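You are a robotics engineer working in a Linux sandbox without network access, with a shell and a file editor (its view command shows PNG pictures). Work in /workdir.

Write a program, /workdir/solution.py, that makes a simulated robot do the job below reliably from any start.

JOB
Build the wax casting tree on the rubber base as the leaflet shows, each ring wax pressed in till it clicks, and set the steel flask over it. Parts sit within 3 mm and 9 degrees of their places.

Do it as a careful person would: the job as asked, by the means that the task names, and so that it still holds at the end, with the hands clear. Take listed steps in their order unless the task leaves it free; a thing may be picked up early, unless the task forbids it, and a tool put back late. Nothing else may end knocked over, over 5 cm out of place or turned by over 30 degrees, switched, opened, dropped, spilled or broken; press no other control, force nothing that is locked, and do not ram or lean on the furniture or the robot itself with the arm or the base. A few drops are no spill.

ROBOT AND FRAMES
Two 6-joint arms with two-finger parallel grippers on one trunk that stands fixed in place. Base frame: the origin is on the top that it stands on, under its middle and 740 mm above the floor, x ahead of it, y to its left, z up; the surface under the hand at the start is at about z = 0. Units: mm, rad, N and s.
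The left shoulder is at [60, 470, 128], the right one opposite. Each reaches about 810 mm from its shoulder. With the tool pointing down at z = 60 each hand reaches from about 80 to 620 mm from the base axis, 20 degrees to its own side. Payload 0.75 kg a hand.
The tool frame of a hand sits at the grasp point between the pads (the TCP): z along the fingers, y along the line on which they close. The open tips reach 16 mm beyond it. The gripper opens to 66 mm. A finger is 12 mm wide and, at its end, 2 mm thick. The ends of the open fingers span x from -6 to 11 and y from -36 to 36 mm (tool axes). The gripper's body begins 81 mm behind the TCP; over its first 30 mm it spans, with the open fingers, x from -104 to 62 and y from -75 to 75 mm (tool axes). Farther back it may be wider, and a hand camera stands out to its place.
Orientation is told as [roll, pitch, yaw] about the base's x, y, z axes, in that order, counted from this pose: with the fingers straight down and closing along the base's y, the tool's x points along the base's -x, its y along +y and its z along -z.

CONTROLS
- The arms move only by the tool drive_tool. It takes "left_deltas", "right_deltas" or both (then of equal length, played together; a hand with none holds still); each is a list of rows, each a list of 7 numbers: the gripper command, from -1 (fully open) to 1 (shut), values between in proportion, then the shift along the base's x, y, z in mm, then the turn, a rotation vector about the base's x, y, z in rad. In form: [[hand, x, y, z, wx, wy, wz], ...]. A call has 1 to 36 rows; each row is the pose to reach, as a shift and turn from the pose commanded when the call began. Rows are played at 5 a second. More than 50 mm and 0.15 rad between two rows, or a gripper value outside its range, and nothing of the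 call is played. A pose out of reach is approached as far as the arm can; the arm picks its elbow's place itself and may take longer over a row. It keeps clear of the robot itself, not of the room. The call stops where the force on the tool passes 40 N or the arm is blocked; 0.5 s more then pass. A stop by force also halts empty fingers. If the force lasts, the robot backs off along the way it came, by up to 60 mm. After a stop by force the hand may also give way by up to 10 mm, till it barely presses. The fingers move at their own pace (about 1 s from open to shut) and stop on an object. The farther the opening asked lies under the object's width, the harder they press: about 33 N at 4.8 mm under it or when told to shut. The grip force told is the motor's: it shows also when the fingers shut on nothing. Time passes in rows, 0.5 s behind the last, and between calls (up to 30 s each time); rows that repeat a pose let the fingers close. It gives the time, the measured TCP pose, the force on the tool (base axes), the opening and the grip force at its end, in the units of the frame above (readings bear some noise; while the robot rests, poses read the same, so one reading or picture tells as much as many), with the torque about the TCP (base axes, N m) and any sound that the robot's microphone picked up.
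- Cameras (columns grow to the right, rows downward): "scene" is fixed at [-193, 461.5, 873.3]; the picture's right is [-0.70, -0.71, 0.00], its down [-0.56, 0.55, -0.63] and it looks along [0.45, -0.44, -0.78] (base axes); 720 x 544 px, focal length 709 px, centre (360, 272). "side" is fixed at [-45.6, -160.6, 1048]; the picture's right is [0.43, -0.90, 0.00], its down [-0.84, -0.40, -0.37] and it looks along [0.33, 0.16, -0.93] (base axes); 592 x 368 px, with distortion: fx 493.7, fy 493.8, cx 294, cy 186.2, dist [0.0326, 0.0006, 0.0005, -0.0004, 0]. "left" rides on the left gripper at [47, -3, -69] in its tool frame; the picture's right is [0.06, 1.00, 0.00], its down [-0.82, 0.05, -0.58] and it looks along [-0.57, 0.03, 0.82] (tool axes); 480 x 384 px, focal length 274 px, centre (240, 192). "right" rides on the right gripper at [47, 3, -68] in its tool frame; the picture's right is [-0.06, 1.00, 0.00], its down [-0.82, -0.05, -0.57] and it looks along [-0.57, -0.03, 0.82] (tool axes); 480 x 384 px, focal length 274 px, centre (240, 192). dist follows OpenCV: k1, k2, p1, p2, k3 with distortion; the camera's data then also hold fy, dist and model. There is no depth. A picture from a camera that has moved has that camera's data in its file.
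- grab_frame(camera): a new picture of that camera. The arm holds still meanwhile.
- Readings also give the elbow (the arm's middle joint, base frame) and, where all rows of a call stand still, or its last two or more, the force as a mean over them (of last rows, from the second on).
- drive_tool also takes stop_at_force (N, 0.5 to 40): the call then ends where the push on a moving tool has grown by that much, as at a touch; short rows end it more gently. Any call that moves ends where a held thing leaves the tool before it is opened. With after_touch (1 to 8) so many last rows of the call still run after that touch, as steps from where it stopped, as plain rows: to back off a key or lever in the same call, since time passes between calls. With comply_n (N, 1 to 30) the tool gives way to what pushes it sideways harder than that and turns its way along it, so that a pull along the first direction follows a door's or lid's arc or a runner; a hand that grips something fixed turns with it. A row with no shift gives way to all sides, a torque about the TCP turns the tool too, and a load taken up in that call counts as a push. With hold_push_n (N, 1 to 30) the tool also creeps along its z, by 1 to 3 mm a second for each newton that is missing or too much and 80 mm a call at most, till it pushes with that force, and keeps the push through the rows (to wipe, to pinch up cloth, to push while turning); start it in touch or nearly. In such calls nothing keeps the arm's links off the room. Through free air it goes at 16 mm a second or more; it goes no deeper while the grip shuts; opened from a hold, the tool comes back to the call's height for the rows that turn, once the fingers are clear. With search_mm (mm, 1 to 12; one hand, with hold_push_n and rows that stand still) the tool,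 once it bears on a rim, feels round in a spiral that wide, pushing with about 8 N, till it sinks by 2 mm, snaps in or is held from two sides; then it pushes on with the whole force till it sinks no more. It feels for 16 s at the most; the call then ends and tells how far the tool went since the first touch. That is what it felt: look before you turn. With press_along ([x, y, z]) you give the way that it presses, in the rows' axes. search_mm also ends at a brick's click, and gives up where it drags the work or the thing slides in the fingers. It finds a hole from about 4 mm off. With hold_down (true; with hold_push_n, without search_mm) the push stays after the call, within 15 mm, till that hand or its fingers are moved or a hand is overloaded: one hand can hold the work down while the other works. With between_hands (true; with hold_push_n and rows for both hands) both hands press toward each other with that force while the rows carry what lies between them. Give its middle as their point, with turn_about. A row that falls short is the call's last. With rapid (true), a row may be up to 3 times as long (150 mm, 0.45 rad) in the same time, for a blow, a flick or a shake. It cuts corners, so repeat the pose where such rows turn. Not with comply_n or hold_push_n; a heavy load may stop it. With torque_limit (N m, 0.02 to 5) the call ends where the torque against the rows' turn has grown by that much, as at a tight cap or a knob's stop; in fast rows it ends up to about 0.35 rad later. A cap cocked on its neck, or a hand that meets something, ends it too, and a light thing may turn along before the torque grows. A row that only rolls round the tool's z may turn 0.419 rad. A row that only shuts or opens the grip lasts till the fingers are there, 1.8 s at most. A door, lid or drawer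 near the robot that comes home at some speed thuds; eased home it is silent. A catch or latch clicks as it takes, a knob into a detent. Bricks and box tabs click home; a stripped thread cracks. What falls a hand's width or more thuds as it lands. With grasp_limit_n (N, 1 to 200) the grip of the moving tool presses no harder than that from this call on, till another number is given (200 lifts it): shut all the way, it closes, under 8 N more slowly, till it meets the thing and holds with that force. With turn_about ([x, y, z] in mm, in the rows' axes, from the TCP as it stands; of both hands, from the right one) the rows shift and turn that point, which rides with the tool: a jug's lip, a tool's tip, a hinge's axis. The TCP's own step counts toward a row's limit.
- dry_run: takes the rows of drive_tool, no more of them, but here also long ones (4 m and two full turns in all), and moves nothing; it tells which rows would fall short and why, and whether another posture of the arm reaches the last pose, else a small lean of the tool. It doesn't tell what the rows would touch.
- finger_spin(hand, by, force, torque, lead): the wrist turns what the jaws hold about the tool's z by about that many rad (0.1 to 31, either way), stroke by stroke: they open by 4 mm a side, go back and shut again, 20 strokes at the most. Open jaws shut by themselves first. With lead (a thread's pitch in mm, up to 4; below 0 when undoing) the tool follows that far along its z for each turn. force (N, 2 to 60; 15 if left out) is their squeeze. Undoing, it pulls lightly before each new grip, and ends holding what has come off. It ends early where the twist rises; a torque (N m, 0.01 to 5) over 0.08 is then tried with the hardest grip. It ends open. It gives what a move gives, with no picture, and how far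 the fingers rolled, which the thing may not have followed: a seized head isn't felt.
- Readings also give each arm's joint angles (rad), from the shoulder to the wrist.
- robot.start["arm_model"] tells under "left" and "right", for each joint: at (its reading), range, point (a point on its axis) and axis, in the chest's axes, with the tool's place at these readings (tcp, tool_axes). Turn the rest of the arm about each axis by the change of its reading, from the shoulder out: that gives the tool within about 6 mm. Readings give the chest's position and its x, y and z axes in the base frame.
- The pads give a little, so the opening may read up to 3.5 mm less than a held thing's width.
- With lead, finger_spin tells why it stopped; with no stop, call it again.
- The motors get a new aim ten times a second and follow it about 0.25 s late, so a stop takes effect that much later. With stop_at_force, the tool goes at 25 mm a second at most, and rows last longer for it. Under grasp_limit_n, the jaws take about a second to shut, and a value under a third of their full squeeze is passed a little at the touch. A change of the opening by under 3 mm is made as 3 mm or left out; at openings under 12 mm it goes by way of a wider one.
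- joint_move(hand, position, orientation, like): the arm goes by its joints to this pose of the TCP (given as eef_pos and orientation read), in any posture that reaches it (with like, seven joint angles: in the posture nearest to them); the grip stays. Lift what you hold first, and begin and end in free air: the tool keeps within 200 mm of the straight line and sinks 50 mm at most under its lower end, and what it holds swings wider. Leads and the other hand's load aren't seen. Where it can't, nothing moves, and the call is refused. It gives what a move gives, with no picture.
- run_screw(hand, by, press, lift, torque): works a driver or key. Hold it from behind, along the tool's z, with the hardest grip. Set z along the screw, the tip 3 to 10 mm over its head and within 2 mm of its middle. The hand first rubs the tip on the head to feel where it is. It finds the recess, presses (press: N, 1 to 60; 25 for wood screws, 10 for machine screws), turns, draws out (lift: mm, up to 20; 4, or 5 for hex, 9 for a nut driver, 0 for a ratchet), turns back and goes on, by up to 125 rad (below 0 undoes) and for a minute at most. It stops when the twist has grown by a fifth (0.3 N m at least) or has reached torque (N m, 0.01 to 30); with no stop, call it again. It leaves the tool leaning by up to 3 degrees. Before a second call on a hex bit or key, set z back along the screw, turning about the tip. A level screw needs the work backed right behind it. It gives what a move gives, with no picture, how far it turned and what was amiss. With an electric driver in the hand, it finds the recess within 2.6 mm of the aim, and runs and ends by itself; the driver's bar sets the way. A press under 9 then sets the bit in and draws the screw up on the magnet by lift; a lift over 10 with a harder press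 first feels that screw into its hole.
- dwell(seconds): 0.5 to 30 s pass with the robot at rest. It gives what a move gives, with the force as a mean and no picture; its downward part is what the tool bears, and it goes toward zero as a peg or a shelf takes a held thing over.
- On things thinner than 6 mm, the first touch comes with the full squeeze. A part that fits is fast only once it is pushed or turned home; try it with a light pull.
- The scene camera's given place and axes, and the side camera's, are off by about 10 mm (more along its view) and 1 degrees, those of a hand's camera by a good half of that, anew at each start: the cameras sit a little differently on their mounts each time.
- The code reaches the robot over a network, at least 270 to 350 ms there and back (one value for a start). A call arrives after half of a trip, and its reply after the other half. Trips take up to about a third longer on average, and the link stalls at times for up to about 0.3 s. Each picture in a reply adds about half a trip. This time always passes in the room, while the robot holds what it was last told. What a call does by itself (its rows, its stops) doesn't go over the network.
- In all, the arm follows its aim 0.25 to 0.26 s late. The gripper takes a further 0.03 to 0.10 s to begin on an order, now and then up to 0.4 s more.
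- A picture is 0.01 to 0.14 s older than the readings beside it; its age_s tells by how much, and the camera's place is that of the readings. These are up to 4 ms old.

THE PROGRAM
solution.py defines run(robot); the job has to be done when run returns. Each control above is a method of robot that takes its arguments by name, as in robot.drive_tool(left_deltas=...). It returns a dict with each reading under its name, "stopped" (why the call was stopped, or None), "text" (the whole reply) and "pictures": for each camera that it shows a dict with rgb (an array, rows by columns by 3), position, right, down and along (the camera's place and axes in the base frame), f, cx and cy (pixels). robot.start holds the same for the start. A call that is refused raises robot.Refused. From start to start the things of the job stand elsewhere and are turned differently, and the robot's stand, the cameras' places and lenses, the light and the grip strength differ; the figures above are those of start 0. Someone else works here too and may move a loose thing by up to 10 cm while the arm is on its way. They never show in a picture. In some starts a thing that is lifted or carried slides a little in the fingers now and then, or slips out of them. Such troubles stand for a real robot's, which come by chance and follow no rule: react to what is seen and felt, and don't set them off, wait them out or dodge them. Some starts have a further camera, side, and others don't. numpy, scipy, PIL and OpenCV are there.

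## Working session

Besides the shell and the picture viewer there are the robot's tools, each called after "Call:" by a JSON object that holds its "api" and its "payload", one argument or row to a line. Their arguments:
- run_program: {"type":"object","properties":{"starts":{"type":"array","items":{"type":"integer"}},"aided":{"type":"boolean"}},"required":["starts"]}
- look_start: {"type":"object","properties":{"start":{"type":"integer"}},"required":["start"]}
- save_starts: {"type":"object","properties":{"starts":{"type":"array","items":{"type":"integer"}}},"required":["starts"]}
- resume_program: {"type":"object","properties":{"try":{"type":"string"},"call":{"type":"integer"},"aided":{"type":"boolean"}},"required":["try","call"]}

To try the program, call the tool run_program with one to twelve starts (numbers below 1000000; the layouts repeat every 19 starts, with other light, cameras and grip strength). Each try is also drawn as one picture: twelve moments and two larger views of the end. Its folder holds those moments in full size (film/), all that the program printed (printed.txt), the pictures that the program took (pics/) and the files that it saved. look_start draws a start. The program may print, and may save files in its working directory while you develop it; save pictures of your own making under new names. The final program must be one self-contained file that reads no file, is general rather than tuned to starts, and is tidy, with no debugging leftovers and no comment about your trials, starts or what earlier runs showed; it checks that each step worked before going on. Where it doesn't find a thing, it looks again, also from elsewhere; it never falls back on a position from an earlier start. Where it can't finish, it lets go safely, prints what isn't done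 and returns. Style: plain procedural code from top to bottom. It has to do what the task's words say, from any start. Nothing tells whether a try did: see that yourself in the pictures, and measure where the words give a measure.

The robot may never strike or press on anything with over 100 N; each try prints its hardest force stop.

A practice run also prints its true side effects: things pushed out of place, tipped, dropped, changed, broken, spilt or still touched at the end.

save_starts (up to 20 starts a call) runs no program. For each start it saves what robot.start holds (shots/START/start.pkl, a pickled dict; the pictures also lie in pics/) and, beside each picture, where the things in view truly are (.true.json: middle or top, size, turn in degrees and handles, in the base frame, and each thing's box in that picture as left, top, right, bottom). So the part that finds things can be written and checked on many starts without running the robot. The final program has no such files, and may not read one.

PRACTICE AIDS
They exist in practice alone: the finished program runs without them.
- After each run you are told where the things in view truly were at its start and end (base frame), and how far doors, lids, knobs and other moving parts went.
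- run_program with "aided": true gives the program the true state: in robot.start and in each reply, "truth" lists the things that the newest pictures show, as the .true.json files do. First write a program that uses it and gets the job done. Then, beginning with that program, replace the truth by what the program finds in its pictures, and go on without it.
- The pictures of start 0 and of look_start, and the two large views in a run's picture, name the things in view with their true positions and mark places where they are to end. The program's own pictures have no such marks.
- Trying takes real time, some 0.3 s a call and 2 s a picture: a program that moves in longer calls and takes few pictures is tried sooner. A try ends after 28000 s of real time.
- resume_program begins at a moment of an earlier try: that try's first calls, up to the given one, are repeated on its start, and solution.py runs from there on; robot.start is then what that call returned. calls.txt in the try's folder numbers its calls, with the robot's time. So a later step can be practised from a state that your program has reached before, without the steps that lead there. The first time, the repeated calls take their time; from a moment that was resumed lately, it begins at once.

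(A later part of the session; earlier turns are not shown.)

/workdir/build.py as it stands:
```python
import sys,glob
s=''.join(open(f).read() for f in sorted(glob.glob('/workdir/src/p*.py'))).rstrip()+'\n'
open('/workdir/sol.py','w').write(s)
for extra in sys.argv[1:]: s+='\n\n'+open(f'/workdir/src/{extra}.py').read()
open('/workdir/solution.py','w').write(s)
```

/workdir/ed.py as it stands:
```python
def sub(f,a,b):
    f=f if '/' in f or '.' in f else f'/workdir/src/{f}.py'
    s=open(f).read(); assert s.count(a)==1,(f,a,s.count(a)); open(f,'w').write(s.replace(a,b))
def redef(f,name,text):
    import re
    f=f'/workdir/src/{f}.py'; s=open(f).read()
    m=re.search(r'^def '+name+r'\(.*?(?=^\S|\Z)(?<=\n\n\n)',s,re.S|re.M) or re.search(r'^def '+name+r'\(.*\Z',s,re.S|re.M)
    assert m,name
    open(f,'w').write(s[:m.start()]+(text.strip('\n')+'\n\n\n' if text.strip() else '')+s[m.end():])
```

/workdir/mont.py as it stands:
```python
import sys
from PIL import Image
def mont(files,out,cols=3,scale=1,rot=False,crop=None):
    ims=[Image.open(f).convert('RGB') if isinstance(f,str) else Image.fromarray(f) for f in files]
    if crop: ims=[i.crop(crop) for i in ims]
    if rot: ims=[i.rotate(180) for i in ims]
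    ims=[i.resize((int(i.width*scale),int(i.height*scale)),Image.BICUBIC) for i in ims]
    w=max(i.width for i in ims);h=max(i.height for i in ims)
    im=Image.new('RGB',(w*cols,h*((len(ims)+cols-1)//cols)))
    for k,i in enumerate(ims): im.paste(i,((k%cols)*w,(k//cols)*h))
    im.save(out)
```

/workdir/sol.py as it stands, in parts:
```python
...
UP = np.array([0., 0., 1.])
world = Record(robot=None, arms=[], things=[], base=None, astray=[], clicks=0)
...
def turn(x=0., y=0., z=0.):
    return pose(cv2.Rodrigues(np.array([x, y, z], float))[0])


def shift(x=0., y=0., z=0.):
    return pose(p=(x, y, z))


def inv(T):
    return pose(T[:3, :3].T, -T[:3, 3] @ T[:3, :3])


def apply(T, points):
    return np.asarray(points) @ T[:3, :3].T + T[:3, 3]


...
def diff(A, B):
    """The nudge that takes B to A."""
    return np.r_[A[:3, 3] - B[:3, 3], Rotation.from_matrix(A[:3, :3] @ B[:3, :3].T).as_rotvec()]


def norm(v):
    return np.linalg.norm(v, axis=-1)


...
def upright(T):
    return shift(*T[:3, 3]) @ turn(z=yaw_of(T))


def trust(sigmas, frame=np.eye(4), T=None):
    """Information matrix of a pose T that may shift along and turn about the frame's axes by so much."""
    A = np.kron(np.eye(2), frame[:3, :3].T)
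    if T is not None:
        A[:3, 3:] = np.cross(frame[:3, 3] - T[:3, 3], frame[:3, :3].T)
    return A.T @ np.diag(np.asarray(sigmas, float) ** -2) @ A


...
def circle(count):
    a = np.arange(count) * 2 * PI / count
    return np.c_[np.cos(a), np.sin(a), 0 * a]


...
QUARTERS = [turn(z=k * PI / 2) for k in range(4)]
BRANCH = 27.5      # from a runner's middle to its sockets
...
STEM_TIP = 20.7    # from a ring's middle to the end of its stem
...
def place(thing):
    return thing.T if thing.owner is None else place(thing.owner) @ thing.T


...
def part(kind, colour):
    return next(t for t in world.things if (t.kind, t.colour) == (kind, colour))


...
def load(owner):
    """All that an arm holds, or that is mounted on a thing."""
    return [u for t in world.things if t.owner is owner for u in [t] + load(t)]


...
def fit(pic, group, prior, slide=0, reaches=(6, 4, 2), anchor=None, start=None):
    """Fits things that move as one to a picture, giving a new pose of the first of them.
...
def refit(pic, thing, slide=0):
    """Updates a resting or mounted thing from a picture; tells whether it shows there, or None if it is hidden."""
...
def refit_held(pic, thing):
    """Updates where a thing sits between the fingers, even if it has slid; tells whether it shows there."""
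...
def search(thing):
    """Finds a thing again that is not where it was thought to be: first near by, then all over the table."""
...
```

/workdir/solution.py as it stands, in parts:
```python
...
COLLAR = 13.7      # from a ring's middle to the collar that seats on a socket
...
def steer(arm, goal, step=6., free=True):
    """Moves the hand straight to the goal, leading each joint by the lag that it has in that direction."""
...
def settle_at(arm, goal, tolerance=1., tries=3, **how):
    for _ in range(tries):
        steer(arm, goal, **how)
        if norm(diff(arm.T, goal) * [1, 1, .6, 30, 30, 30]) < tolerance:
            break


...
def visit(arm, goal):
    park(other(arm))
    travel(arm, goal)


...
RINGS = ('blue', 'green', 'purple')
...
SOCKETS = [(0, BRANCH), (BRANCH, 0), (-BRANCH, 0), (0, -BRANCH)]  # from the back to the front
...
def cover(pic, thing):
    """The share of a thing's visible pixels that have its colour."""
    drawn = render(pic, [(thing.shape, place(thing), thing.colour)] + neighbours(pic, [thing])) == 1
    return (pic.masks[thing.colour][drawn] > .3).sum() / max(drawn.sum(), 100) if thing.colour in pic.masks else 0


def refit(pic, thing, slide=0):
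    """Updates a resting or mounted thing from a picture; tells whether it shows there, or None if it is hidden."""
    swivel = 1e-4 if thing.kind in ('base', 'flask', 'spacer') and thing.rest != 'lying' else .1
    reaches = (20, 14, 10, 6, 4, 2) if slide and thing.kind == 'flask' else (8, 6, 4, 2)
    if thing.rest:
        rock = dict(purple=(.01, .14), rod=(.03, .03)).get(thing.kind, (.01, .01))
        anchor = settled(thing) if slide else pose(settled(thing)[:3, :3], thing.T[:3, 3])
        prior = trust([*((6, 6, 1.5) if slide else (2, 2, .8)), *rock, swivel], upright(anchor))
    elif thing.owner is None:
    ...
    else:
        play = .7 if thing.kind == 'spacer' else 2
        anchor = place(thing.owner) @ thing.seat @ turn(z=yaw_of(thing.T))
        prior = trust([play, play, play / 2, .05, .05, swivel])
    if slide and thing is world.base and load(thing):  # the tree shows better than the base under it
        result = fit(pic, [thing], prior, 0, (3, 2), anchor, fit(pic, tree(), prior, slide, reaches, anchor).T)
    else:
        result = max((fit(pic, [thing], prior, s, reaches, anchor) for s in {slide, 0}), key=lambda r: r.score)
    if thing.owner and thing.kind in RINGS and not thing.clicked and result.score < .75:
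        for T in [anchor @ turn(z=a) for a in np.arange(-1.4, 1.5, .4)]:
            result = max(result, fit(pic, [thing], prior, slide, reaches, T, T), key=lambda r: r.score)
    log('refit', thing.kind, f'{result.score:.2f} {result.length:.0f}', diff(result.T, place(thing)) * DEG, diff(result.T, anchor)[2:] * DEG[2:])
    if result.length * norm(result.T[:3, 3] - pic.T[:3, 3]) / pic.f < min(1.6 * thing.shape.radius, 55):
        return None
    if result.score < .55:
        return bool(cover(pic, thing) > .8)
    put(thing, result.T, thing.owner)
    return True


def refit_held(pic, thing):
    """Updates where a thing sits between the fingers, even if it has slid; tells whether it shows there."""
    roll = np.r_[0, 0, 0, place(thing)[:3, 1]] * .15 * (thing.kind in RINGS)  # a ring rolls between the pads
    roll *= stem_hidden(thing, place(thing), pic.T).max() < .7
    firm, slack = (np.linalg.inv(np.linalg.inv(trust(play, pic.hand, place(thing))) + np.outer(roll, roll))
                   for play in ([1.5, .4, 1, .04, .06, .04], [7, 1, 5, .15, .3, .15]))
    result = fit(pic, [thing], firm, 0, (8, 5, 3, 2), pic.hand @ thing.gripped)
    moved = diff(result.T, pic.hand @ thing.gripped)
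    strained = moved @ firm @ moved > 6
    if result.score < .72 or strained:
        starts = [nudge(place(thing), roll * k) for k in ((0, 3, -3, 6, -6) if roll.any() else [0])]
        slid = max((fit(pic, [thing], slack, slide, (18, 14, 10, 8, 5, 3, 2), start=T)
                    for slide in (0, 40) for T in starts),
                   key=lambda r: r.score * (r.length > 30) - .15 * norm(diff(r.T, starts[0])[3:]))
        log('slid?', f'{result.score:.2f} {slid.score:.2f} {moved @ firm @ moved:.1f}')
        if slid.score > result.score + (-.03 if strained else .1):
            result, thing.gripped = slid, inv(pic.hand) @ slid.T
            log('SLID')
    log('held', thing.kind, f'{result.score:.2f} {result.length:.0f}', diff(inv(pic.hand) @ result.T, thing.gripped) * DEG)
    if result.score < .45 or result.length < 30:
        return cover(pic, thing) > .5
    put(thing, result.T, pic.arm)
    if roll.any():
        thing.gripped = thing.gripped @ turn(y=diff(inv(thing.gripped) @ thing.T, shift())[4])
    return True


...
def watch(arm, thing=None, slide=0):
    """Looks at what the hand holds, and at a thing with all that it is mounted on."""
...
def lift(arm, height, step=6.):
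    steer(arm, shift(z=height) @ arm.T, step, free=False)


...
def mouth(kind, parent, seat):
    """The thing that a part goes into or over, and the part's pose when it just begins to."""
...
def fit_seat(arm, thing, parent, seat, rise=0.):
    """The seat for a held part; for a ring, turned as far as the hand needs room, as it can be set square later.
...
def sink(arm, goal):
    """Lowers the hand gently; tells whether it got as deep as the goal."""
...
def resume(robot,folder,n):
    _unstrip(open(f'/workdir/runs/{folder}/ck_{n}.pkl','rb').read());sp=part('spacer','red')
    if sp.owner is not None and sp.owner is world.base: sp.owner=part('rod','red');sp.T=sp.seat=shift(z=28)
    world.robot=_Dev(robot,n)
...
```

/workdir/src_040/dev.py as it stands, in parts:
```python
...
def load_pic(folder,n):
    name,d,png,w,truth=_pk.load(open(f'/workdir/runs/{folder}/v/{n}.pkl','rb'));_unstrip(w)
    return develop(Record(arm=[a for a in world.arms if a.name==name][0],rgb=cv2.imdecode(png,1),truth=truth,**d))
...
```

View /workdir/pics/m.png

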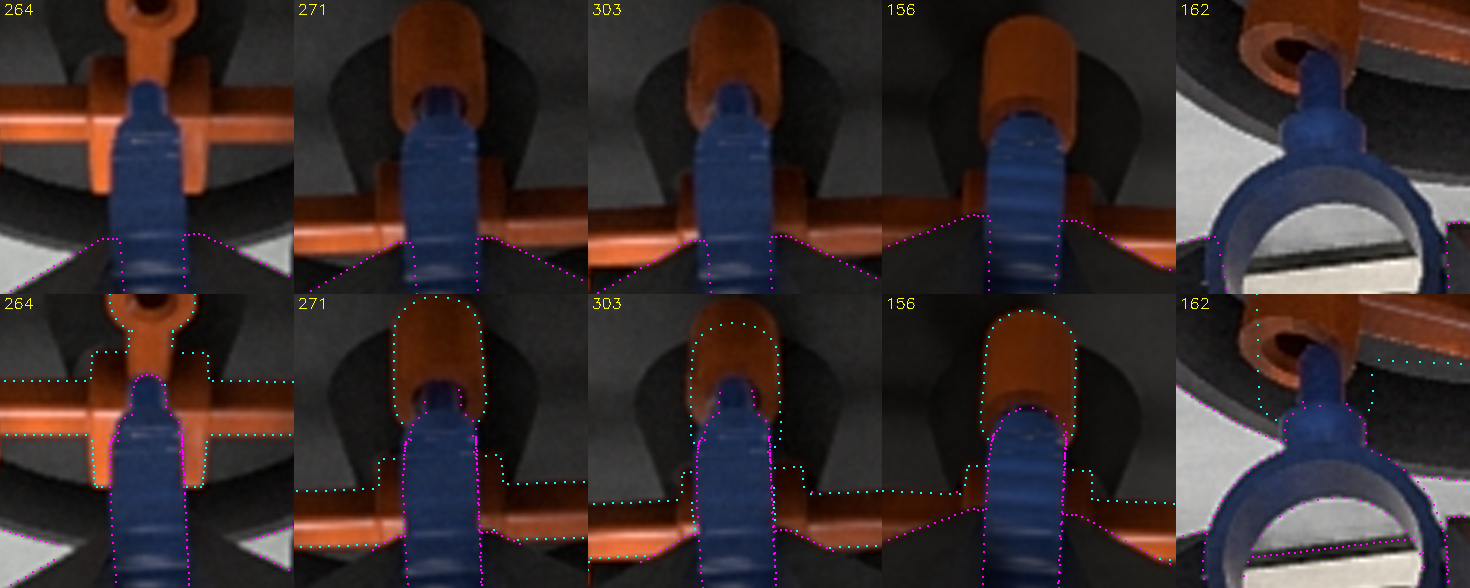

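```bash
cd /workdir && cat > t26.py <<'E'
from dv import *
import re
log=lambda *a:None
import dv;dv.log=log
out=[]
for f in sorted(sum((glob.glob(f'runs/{r}_*') for r in sys.argv[2:]),[])):
    ns=[int(l.split()[0][1:]) for l in open(f+'/log.txt') if re.search('PECK (blue|green)',l)]
    rep={int(m[1]):np.array(eval(m[2])) for l in open(f+'/replies.txt') for m in [re.match(r'#(\d+) .*?\} (\[.*?\])',l)] if m}
    for n in ns:
        pic=load_pic(f[5:],n);h=load(pic.arm)[0];run=part('runner','orange' if h.kind=='blue' else 'yellow')
        tip=apply(place(h),-STEM_TIP*UP);Q=min(QUARTERS,key=lambda Q:norm(apply(place(run)@Q,[BRANCH,0,12])-tip))
        S=upright(place(run)@Q@shift(BRANCH,0,12));off=apply(inv(S),tip)
        k=n-1
        while k-1 in rep and rep[k][2]-rep[n-1][2]+off[2]<1: k-=1
        hov=off+S[:3,:3].T@(rep[k]-rep[n-1]);s1=off+S[:3,:3].T@(rep.get(k+1,rep[k])-rep[n-1])
        con=hov+(s1-hov)*np.clip((hov[2]+1)/(hov[2]-s1[2]+1e-6),0,1)
        refit_held(pic,h);refit(pic,world.base);A=place(run)
        best=max((fit(pic,[run],trust([2,2,1,.06,.06,.06]),0,(8,6,4,2),T,T) for a in (0,.1,.2) for T in [A@Q@shift(10+8*a)@turn(y=a)@shift(-10)@inv(Q)]),key=lambda r:r.score)
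        d=diff(inv(S)@best.T@Q@shift(BRANCH,0,12),np.eye(4));rel=apply(inv(best.T@Q@shift(BRANCH,0,12)),apply(place(h),-STEM_TIP*UP))
        cam=apply(inv(S),pic.T[:3,3])
        out.append((f[5:8]+f[14:],n,h.kind[0],pic.opening,cam[:2]/cam[2],con[:2],off,np.degrees(d[4]),rel,best.score))
pickle.dump(out,open(sys.argv[1],'wb'))
E
(./py t26.py /tmp/p1.pkl 039 041 & ./py t26.py /tmp/p2.pkl 040; wait); cat > t27.py <<'E'
import pickle,numpy as np,cv2,sys
O=sum((pickle.load(open(f,'rb')) for f in sys.argv[1:]),[])
im=np.full((500,1500,3),255,np.uint8)
for i,(name,sel) in enumerate((('blue 039/040',lambda o:o[2]=='b' and o[0]<'041'),('blue 041+',lambda o:o[2]=='b' and o[0]>='041'),('green',lambda o:o[2]=='g'))):
    c=np.array([250+500*i,250])
    for r in (1,2,3): cv2.circle(im,c,70*r,(220,)*3)
    cv2.line(im,c-[240,0],c+[240,0],(200,)*3);cv2.line(im,c-[0,240],c+[0,240],(200,)*3);cv2.putText(im,name+' (right = outward)',(c[0]-240,15),0,.5,(0,0,0))
    for o in filter(sel,O):
        ok=o[8][2]<-4 and o[7]<5
        cv2.circle(im,(c+70*np.clip(o[5],-3.4,3.4)).astype(int),5,(0,160,0) if ok else (0,0,230),-1 if o[3]>12 else 2)
cv2.imwrite('pics/m.png',im)
E
./py t27.py /tmp/p1.pkl /tmp/p2.pkl
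```

```text
(no output)
```

View /workdir/pics/m.png

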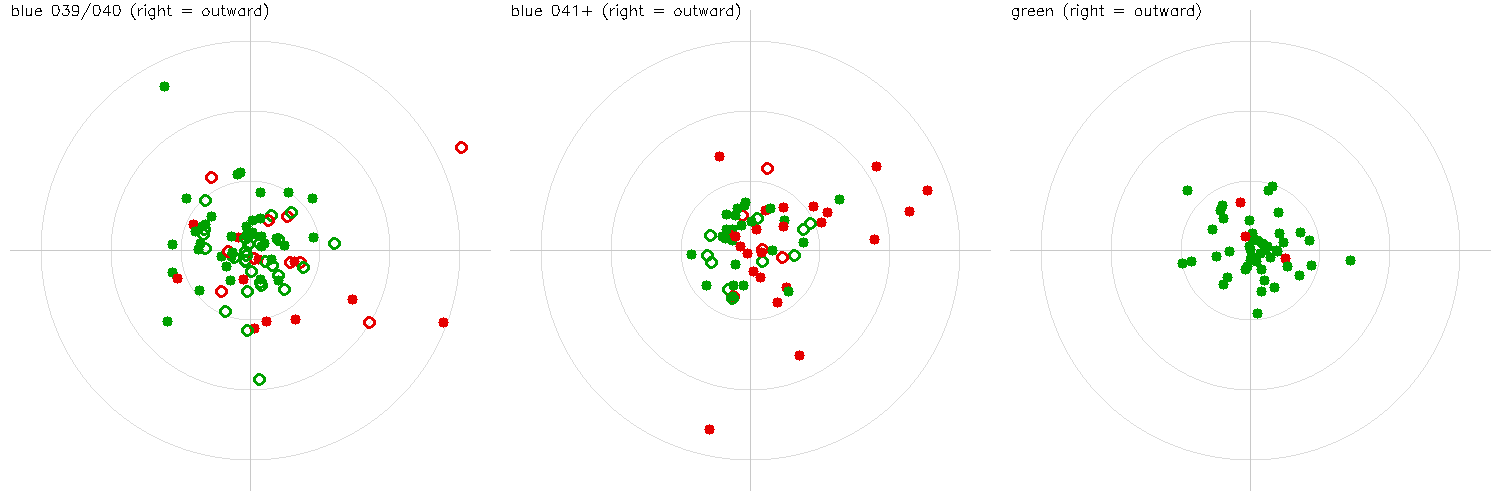

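```bash
cd /workdir && cat > t28.py <<'E'
import pickle,numpy as np,sys
np.set_printoptions(precision=1,suppress=True,linewidth=200)
O=sum((pickle.load(open(f,'rb')) for f in ('/tmp/p1.pkl','/tmp/p2.pkl')),[])
B=[o for o in O if o[2]=='b']
for a,b in zip((-3,-.6,-.3,0,.3,.6,1),(-.6,-.3,0,.3,.6,1,4)):
    s=[o for o in B if a<o[5][0]<=b];print(a,b,len(s),'deep',sum(o[8][2]<-4.5 for o in s),'tilt<4',sum(o[7]<4 for o in s),'median tilt %.1f'%np.median([o[7] for o in s]))
for o in B:
    if o[0][:3]=='041': print(o[0][3:],o[1],'%.0f'%o[3],'cam',o[4],'aim',o[5],'end',o[6],'tilt %.0f'%o[7],'rel',o[8],'%.2f'%o[9])
E
./py t28.py | sed 's/  */ /g; s/\[ /[/g'
```

```text
-3 -0.6 20 deep 19 tilt<4 19 median tilt 0.5
-0.6 -0.3 16 deep 13 tilt<4 12 median tilt 2.2
-0.3 0 37 deep 31 tilt<4 29 median tilt 1.8
0 0.3 31 deep 22 tilt<4 17 median tilt 2.8
0.3 0.6 21 deep 14 tilt<4 12 median tilt 2.9
0.6 1 12 deep 8 tilt<4 7 median tilt 2.7
1 4 12 deep 3 tilt<4 5 median tilt 6.6
25 129 7 cam [-0.1 1.1] aim [0.2 0.2] end [0.8 0.8 -6.8] tilt 3 rel [0.6 0.7 -5.8] 0.97
25 156 21 cam [0.1 -2.3] aim [-0.4 -0.2] end [-0.4 -0. -7.3] tilt 2 rel [-0.4 1.7 -6.3] 0.87
25 184 6 cam [1. 0.1] aim [-0.3 0.6] end [0.3 0.2 -6.9] tilt 2 rel [0. -0.1 -6. ] 0.97
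25 207 21 cam [0.8 0.1] aim [-0.2 -0.3] end [0. -0.2 -5.9] tilt -0 rel [-0.9 -0.1 -6.1] 0.96
28 129 21 cam [0.7 0. ] aim [-0.2 -0.1] end [-0.2 0.5 -5.7] tilt 1 rel [-0.7 0. -5.8] 0.92
28 156 7 cam [1. -0.] aim [0.6 0.1] end [-0.2 -0.5 -6.2] tilt 1 rel [0.6 -0.7 -6. ] 0.96
28 271 6 cam [1.1 0. ] aim [0.2 -0. ] end [-0.3 -0. -5.8] tilt 6 rel [-0.1 -0.4 -4. ] 0.93
28 279 6 cam [1.2 0. ] aim [0.3 -1.2] end [-0.1 -0.4 -5.5] tilt 9 rel [0.1 -1. -3.1] 0.92
28 287 6 cam [1.2 0. ] aim [-0.2 0.7] end [-0.5 0.1 -6.6] tilt 9 rel [-0.4 -0.2 -4.8] 0.95
28 295 6 cam [1.2 -0. ] aim [-0.1 -0.5] end [-0.3 0.2 -5.7] tilt 8 rel [0.2 -0.3 -3.6] 0.91
28 303 6 cam [1.2 -0. ] aim [0.5 0.1] end [0.9 -0.2 -5.5] tilt 11 rel [0.9 -0.1 -2.7] 0.91
3 128 21 cam [0.8 0.1] aim [-0.2 0.5] end [0.1 0.7 -7.3] tilt 3 rel [-0.5 -0.2 -6.7] 0.95
3 152 6 cam [-0.7 -0. ] aim [0.8 -0.3] end [-0. -0.8 -5.6] tilt 3 rel [-0.1 -0.5 -4.9] 0.96
3 175 7 cam [-1. -0.2] aim [0.1 -0.4] end [0.6 -1.4 -5.9] tilt 2 rel [-0.1 0.3 -5.6] 0.93
3 203 21 cam [-0.8 -0.1] aim [0.5 -0.4] end [0.2 -0. -5.6] tilt 1 rel [0.4 0.1 -5. ] 0.95
30 126 7 cam [0. 1.] aim [-0.6 0.2] end [0.9 -0.2 -5.2] tilt 3 rel [0.2 -0.4 -4.4] 0.97
30 134 7 cam [0. 1.1] aim [-0.3 0.7] end [0.2 0.8 -6.4] tilt 2 rel [0.1 0.4 -6. ] 0.96
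30 162 21 cam [0.1 -1.8] aim [-0. 0.] end [-1.2 0.5 -5.1] tilt 11 rel [-2.3 0.6 -1.3] 0.86
30 189 7 cam [1.1 0.1] aim [0.9 -0.4] end [0.3 0.2 -6.9] tilt 3 rel [1. 0.3 -6. ] 0.98
30 216 21 cam [0.8 0. ] aim [-0.3 -0.5] end [-0.4 -0.6 -6.2] tilt 1 rel [-0.9 -0.2 -5.9] 0.92
31 171 6 cam [-0. 1.] aim [-0.6 0.1] end [0. -0.1 -5.9] tilt 0 rel [0.1 -0.1 -5.7] 0.95
31 195 21 cam [0.4 -2.2] aim [-0.3 0.7] end [0.1 0.2 -7.3] tilt 2 rel [-0.2 1.7 -6.4] 0.86
31 221 6 cam [1. 0.1] aim [-0.6 -0.2] end [-0.1 0.2 -6.9] tilt 2 rel [-0.4 0.2 -6.6] 0.96
31 247 21 cam [0.7 0.1] aim [-0.1 -0.7] end [-0. -0.4 -5.6] tilt 0 rel [-0.7 -0.4 -5.5] 0.88
33 152 21 cam [-2. 0.3] aim [0.7 1.5] end [1.3 1.6 -4.6] tilt 7 rel [-1.6 1.9 -2.9] 0.68
33 161 21 cam [-2.1 0.2] aim [0.8 -0.1] end [0.9 0.1 -5.8] tilt -0 rel [1. -0.1 -6.1] 0.92
33 190 20 cam [-0.3 -4.7] aim [-0.3 -0.2] end [-0.4 -1.1 -9.3] tilt 7 rel [-0.5 -2. -6.9] 0.88
33 200 19 cam [-0.5 -3.9] aim [1.8 -1.2] end [3.3 -2.3 -4.1] tilt 9 rel [1.5 0.7 -0.6] 0.83
33 211 19 cam [-0.5 -4.7] aim [-0.6 2.6] end [-0.4 -0.6 -8.9] tilt 7 rel [-0.8 -2.5 -6.9] 0.93
33 221 19 cam [-0.8 -4.5] aim [-0.2 -0.5] end [-0.5 -1.3 -7.7] tilt 3 rel [-0.5 -2.4 -7. ] 0.91
33 231 19 cam [-0.8 -4. ] aim [-0.1 0.5] end [-0.6 0.5 -6. ] tilt 5 rel [-3.6 1.1 -4.4] 0.96
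33 259 19 cam [0.1 -3.9] aim [0.5 -0.6] end [0.9 0.1 -4.5] tilt 5 rel [0.1 0.2 -0.6] 0.87
33 287 19 cam [0.1 -4.1] aim [0.4 0.7] end [1.5 -0.6 -4.9] tilt 13 rel [0.8 1. -0.8] 0.85
33 312 19 cam [0.1 -3.9] aim [0.1 -0.3] end [1.1 -0.3 -3.4] tilt 8 rel [0. -0.7 -0.6] 0.84
33 341 19 cam [0. -3.9] aim [0.2 -0.6] end [0.8 -0.1 -4.3] tilt 13 rel [-0.6 -0.1 -0.5] 0.88
33 352 19 cam [0.1 -3.7] aim [0.5 0.5] end [1.3 0. -3.6] tilt 9 rel [0.3 0.3 -0.7] 0.84
33 362 20 cam [0. -4.2] aim [-0.6 0.5] end [-0.3 0.4 -6.8] tilt 2 rel [-0.4 3.1 -6.3] 0.91
33 371 20 cam [0.5 -3.3] aim [1.8 -0.2] end [0.8 0.7 0.1] tilt 0 rel [0.5 0.7 -0.2] 0.88
33 382 20 cam [0.5 -3.7] aim [0.2 0. ] end [1. 1.1 -2.9] tilt 7 rel [-0. -1.6 -0.5] 0.86
33 408 20 cam [0.3 -4.3] aim [-0.2 -0.6] end [-0.3 0.7 -6.6] tilt 1 rel [-0.1 2.2 -6.1] 0.92
33 435 21 cam [-0.3 3.6] aim [-0.4 -1.3] end [-0.1 -1.5 -2.2] tilt 5 rel [-1.6 -1.7 -0.3] 0.88
33 443 21 cam [-0.2 3.6] aim [2.3 -0.5] end [1.3 -2.3 -3.4] tilt 10 rel [2.1 -2.9 -1.1] 0.84
33 451 21 cam [-0.1 4.9] aim [1.3 -0.7] end [0.9 -1.2 -6.3] tilt 2 rel [-0.1 -3.5 -5.8] 0.87
33 459 20 cam [0.2 4.8] aim [0.6 0.6] end [0. 0.8 -6.9] tilt -0 rel [3.6 6. -5. ] 0.93
33 493 21 cam [0.2 3.2] aim [-0.8 0.1] end [-0.3 0.6 -6.2] tilt 0 rel [-0.5 -1.8 -5.3] 0.84
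33 524 21 cam [2.7 -0.2] aim [-0.1 -0.6] end [-0.6 -0.9 -7.3] tilt 3 rel [-1.7 0.2 -6.2] 0.77
35 384 20 cam [-3.4 0.3] aim [0. -0.4] end [-0.1 0.2 -6. ] tilt 1 rel [-0.5 -0.6 -5.8] 0.86
35 433 21 cam [-0.4 -4. ] aim [0.3 0. ] end [0.7 -0.2 -7.1] tilt 2 rel [0.5 1.6 -6.1] 0.77
35 462 21 cam [0.3 4.4] aim [1. -0.4] end [1.2 -1.7 -4.7] tilt 8 rel [0.9 -2.7 -0.8] 0.85
35 472 21 cam [0.6 6.1] aim [0.2 0.4] end [-0.1 -0.5 -9.5] tilt 6 rel [-0.3 0.8 -6.1] 0.87
35 482 21 cam [0.6 8.3] aim [0.3 -0.6] end [0.1 -1.3 -7.2] tilt 0 rel [-0.4 0.8 -6.4] 0.86
35 574 21 cam [0.3 4. ] aim [-0.3 -0.2] end [0.3 0.4 -6.2] tilt 1 rel [0. -1. -5.4] 0.87
36 150 19 cam [1.1 0.3] aim [-0.2 -0.2] end [0.4 -0.4 -5.5] tilt 10 rel [0.9 -5.5 -2.2] 0.93
36 159 20 cam [1.2 0.4] aim [-0.1 -0.1] end [0.4 -0.9 -4.6] tilt 6 rel [-0.7 -0.6 -2.9] 0.96
36 169 20 cam [1.2 0.4] aim [2.5 -0.9] end [2.6 -1.7 -5.4] tilt 16 rel [2. -1.2 -1.3] 0.93
36 211 21 cam [1.1 0.1] aim [0. 0.3] end [-0.3 -0. -7.3] tilt 7 rel [-1.5 -0.6 -5.5] 0.97
36 241 21 cam [0.4 -2.8] aim [-0.2 0.2] end [-1.1 0.4 -5.5] tilt -1 rel [-0.7 2. -5.6] 0.85
36 288 21 cam [-0.6 5.2] aim [0.5 -0.3] end [0.9 0.2 -4.9] tilt 14 rel [-0.1 -0.8 -0.3] 0.82
36 321 20 cam [0.1 4.5] aim [1.1 -0.5] end [1. -0.4 -5. ] tilt 12 rel [0.2 -2.2 -1.8] 0.80
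36 331 20 cam [0.5 4.6] aim [0.9 -0.6] end [1.1 -0.7 -5.2] tilt 15 rel [-0.1 0.4 -0.3] 0.79
36 363 20 cam [0.2 4.7] aim [-0.1 -0.4] end [-0.1 -0.4 -6.4] tilt 2 rel [-0.4 -2.2 -5.8] 0.87
36 408 21 cam [5.1 -0.3] aim [-0.3 -0.3] end [-0.5 -0.9 -6. ] tilt 2 rel [-0.9 0.2 -5.3] 0.82
```

```bash
cd /workdir && cat > e.py <<'E'
from ed import *
sub('p7','''    if thing.owner and thing.kind in RINGS and not thing.clicked and result.score < .75:
        for T in [anchor @ turn(z=a) for a in np.arange(-1.4, 1.5, .4)]:
            result = max(result, fit(pic, [thing], prior, slide, reaches, T, T), key=lambda r: r.score)
''','''    if thing.owner and result.score < .9:
        rivals = [fit(pic, [thing], prior, slide, reaches, anchor @ T, anchor @ T) for T in play_of(thing)]
        result = max([result] + [r for r in rivals if r.score > result.score + .05], key=lambda r: r.score)
''')
sub('p7','''def refit(pic''','''def play_of(thing):
    """The larger moves that a mounted thing can make: a runner tips toward a socket, and a loose ring swivels."""
    if thing.kind == 'runner':
        return [Q @ shift(10 + 8 * a) @ turn(y=a) @ shift(-10) @ inv(Q) for Q in QUARTERS for a in (.1, .2)]
    return [turn(z=a) for a in np.arange(-1.4, 1.5, .4) if thing.kind in RINGS and not thing.clicked]


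def refit(pic''')
sub('p7','''    if result.score < .45 or result.length < 30:
        return cover(pic, thing) > .5
''','''    if result.score < .45 or result.length < 60:
        return result.length < 60 or cover(pic, thing) > .5
''')
E
python3 e.py; cat res.py src/resume.py; cat > src/e2.py <<'E'
def run(robot):
    resume(robot,FOLDER,CALL)
    arm=[a for a in world.arms if load(a)][0];thing=load(arm)[0];parent=part('runner','orange')
    socket=[s for s in SOCKETS if not any(np.array_equal(t.seat[:2,3],s) for t in load(parent))][0]
    seat=shift(*socket,12+COLLAR)
    entry=lambda:mouth('blue',parent,seat)[1]
    seat=fit_seat(arm,thing,parent,seat,33)
    out=world.base.T[:3,:3]@np.r_[socket,0]/BRANCH;tan=np.cross(UP,out);R=np.c_[out,tan,UP]
    visit(arm,shift(z=30)@entry()@inv(thing.T));watch(arm,parent,25)
    rng=np.random.default_rng(1);tip=lambda:apply(place(thing),-STEM_TIP*UP)
    def state():
        watch(arm,parent);P=place(parent)
        return np.degrees(P[:3,2]@out),apply(inv(P),tip())[2]-12
    for k in range(36):
        seat=fit_seat(arm,thing,parent,seat)
        settle_at(arm,shift(z=12)@entry()@inv(thing.T),2.5);watch(arm,parent,12)
        E=entry();G=inv(thing.T);M=apply(E,-STEM_TIP*UP);o=R@[rng.uniform(-2.2,.9),rng.uniform(-1.3,1.3),0]
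        at=lambda:R.T@(apply(arm.T@inv(G),-STEM_TIP*UP)-M)
        settle_at(arm,shift(*o+3.5*UP)@E@G,.9,3);a=at()
        sink(arm,shift(*o-3.3*UP)@E@G);b=at();c=a+(b-a)*(a[2]+1)/(a[2]-b[2])
        t,z=state();s=f'{c[0]:5.1f} {c[1]:5.1f} | {b[0]:.1f} {b[2]:.1f} t{t:.0f} z{z:.1f}'
        if t>3.5:
            o=o-1.3*out;steer(arm,shift(*o-3.3*UP)@E@G,1,free=False);b=at();t,z=state();s+=f' | in {b[0]:.1f} {b[2]:.1f} t{t:.0f} z{z:.1f}'
        if t<3.5:
            sink(arm,shift(*o-5.3*UP)@E@G);b=at();t,z=state();s+=f' | on {b[0]:.1f} {b[2]:.1f} t{t:.0f} z{z:.1f}'
        print(world.robot.n,s);lift(arm,10)
E
python3 build.py dev e2; echo "FOLDER,CALL='041_start28',260" >> solution.py; grep -n "CHECKPOINT picked" runs/041_start36/log.txt | head -4
```

```text
# res.py folder n [stop after k checkpoints] : builds a solution that resumes from a checkpoint
import sys,glob,os
f=sorted(glob.glob(f'/workdir/runs/*{sys.argv[1]}*'))[-1].split('/')[-1];n=int(sys.argv[2]);k=int(sys.argv[3]) if len(sys.argv)>3 else 10**6
open('/workdir/src/resume.py','w').write(f'''
class _Stop(Exception): pass
_ck=checkpoint
def checkpoint(tag=''):
    _ck(tag)
    if world.robot.n>={n}+{k}: raise _Stop
_rec=recover;_first=[1]
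def recover():
    if _first and not {bool(os.environ.get('REC'))}: return _first.pop()
    if not {bool(os.environ.get('REC') or os.environ.get('GO'))}: raise _Stop
    _rec()
new_arm=lambda name,start:[a for a in world.arms if a.name==name][0]
_run=run
def run(robot):
    resume(robot,{f!r},{n})
    try: _run(world.robot)
    except _Stop: pass
''')
os.system('python3 build.py dev resume');print(f,n)

class _Stop(Exception): pass
_ck=checkpoint
def checkpoint(tag=''):
    _ck(tag)
    if world.robot.n>=538+1000000: raise _Stop
def survey(): pass
def recover(): raise _Stop
_run=run
def run(robot):
    resume(robot,'028_start0',538)
    try: _run(world.robot)
    except _Stop: pass
13:#61 CHECKPOINT picked real 195s sim 122s
50:#110 CHECKPOINT picked real 285s sim 217s
81:#142 CHECKPOINT picked real 367s sim 285s
156:#200 CHECKPOINT picked real 480s sim 400s
```

Call:
{"api": "resume_program", "payload": {
  "try": "041_start28",
  "call": 260
}}

```text
start 28: the program ran to its end; ended at 987 s after 353 calls; force stops 0; side effects: tree band1 is still touched; picture: runs/042_start28/film.png
truly, at the start (base frame, mm): rubber sprue base middle [213.0, 15.0, 11.0], turned -101.0 degrees; red sprue rod middle [360.0, 120.0, 42.0], turned -90.0 degrees; orange wax runner middle [429.0, 319.0, 6.0], turned -30.0 degrees; red wax spacer middle [371.0, -35.0, 17.0], turned 88.0 degrees; yellow wax runner middle [173.0, 368.0, 6.0], turned -79.0 degrees; steel casting flask middle [331.0, -206.0, 60.0], turned -77.0 degrees; blue ring wax middle [270.0, 310.0, 25.0], turned 0.0 degrees; blue ring wax middle [270.0, 270.0, 25.0], turned 0.0 degrees; blue ring wax middle [270.0, 230.0, 25.0], turned 0.0 degrees; blue ring wax middle [270.0, 190.0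, 25.0], turned 0.0 degrees; green ring wax middle [265.0, -83.0, 4.0], turned -62.0 degrees; green ring wax middle [207.0, -271.0, 4.0], turned 158.0 degrees; green ring wax middle [311.0, -410.0, 4.0], turned -66.0 degrees; green ring wax middle [102.0, -323.0, 4.0], turned 106.0 degrees; purple ring wax middle [402.0, -309.0, 5.0], turned 169.0 degrees; casting leaflet middle [608.0, -51.0, 133.0], turned -95.0 degrees
truly, at the end (base frame, mm): rubber sprue base middle [212.0, 7.0, 11.0], turned -100.0 degrees; red sprue rod middle [212.0, 7.0, 44.0], turned 81.0 degrees; orange wax runner middle [212.0, 7.0, 28.0], turned -9.0 degrees; red wax spacer middle [371.0, -35.0, 17.0], turned 88.0 degrees; yellow wax runner middle [173.0, 368.0, 6.0], turned -79.0 degrees; steel casting flask middle [331.0, -206.0, 60.0], turned -77.0 degrees; blue ring wax middle [185.0, 11.0, 44.0], turned 54.0 degrees; blue ring wax middle [209.0, -20.0, 57.0], turned 89.0 degrees; blue ring wax middle [182.0, -99.0, 8.0], turned 150.0 degrees; blue ring wax middle [216.0, 34.0, 44.0], turned -92.0 degrees; green ring wax middle [265.0, -83.0, 4.0], turned -62.0 degrees; green ring wax middle [207.0, -271.0, 4.0], turned 158.0 degrees; green ring wax middle [311.0, -410.0, 4.0], turned -66.0 degrees; green ring wax middle [102.0, -323.0, 4.0], turned 106.0 degrees; purple ring wax middle [402.0, -309.0, 5.0], turned 169.0 degrees; casting leaflet middle [608.0, -51.0, 133.0], turned -95.0 degrees
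9   0.7  -0.1 | 0.8 -3.2 t5 z-2.0 | in -1.2 -2.7 t1 z-2.7 | on -1.2 -4.3 t2 z-4.1
309  -0.4  -0.6 | -0.5 -3.3 t4 z-2.4 | in -1.6 -3.5 t2 z-3.2 | on -1.7 -4.9 t1 z-4.9
319   0.1   0.1 | 0.1 -4.0 t5 z-2.6 | in -1.3 -3.6 t2 z-3.0 | on -1.9 -5.6 t2 z-5.3
331  -0.8  -0.2 | -0.5 -3.8 t4 z-3.0 | in -1.9 -3.7 t1 z-3.7 | on -3.0 -4.5 t1 z-4.8
340  -1.1  -0.2 | -0.7 -4.1 t3 z-3.4 | on -0.8 -6.5 t2 z-6.0
349  -1.9  -0.8 | -2.1 -4.2 t1 z-4.5 | on -1.6 -5.1 t1 z-5.4
357  -2.0  -1.1 | -2.1 -3.0 t1 z-3.3 | on -1.3 -5.8 t2 z-5.8
367   0.1  -0.6 | 0.4 -3.5 t4 z-2.3 | in -1.5 -3.4 t1 z-3.2 | on -1.2 -5.1 t3 z-4.8
378  -0.0   0.8 | 0.0 -3.1 t4 z-2.2 | in -1.6 -2.9 t1 z-3.4 | on 0.6 -7.1 t4 z-6.4
388   1.0   0.5 | 1.0 -2.6 t4 z-1.6 | in -1.1 -1.6 t1 z-1.8 | on -0.9 -4.4 t5 z-3.3
399  -0.6  -1.4 | -0.3 -4.1 t4 z-2.9 | in -2.0 -3.3 t1 z-3.1 | on -1.6 -5.6 t1 z-5.6
407  -1.7   0.9 | -1.8 -3.8 t1 z-4.2 | on -2.0 -6.1 t1 z-6.3
417  -0.7  -0.7 | -0.4 -3.9 t5 z-3.0 | in -2.2 -3.6 t1 z-3.7 | on -1.3 -6.0 t2 z-5.9
427  -0.1   0.3 | 0.0 -3.8 t4 z-3.1 | in -1.8 -3.2 t1 z-3.6 | on -1.4 -6.1 t2 z-6.2
437  -0.0   0.8 | -0.2 -4.3 t5 z-2.7 | in -2.1 -3.4 t1 z-3.2 | on -1.1 -6.8 t2 z-5.8
445  -1.9  -0.3 | -2.1 -4.9 t1 z-5.2 | on -2.1 -6.1 t1 z-6.2
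455  -0.9  -1.6 | -1.0 -3.5 t4 z-3.6 | in -2.5 -3.3 t1 z-4.5 | on -2.8 -5.0 t1 z-6.1
467  -1.0   0.0 | -0.9 -4.6 t5 z-3.5 | in -2.4 -2.8 t1 z-3.0 | on -1.9 -5.1 t1 z-5.4
478  -0.0  -1.2 | 0.0 -3.9 t4 z-3.0 | in -1.1 -3.4 t1 z-3.3 | on -0.5 -6.3 t4 z-5.8
488   0.4  -0.0 | 0.3 -3.3 t5 z-2.2 | in -1.1 -3.1 t2 z-2.8 | on -1.1 -5.7 t1 z-5.7
500  -0.8   0.7 | -0.3 -4.7 t6 z-3.3 | in -3.6 -1.4 t1 z-1.6 | on -2.1 -5.9 t1 z-6.1
509  -2.1   0.6 | -2.5 -3.9 t1 z-4.0 | on -1.4 -6.1 t1 z-6.0
521   0.4   1.0 | 0.7 -3.4 t6 z-2.2 | in -1.9 -4.1 t1 z-4.5 | on -1.0 -5.3 t2 z-5.4
531  -1.3   0.8 | -0.9 -3.8 t4 z-3.1 | in -2.6 -4.2 t0 z-4.5 | on -2.8 -5.5 t1 z-5.8
539  -1.3  -1.5 | -1.4 -4.0 t1 z-4.2 | on -1.8 -5.6 t1 z-5.6
549   1.2   0.6 | 1.5 -3.4 t5 z-1.8 | in -0.8 -3.2 t4 z-2.1
559   0.7   0.1 | 0.7 -3.4 t5 z-1.8 | in -2.1 -2.7 t1 z-2.9 | on -1.0 -5.0 t5 z-3.7
567  -2.2  -1.7 | -2.7 -3.3 t1 z-3.8 | on -1.5 -5.7 t2 z-5.4
577  -0.3  -0.2 | -0.1 -3.9 t4 z-2.8 | in -2.5 -2.2 t1 z-2.1 | on 0.2 -6.7 t5 z-5.6
585   0.4  -1.0 | 0.2 -3.6 t5 z-2.3 | in -0.6 -3.9 t5 z-2.7
593  -1.9  -0.5 | -1.9 -3.7 t1 z-3.9 | on -1.2 -5.4 t2 z-5.2
604   0.2   2.0 | 0.2 -3.2 t6 z-1.5 | in -1.5 -2.3 t2 z-2.3 | on -0.2 -5.2 t3 z-4.5
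612  -1.5  -0.3 | -1.5 -3.7 t1 z-4.0 | on -1.9 -5.0 t1 z-5.0
```

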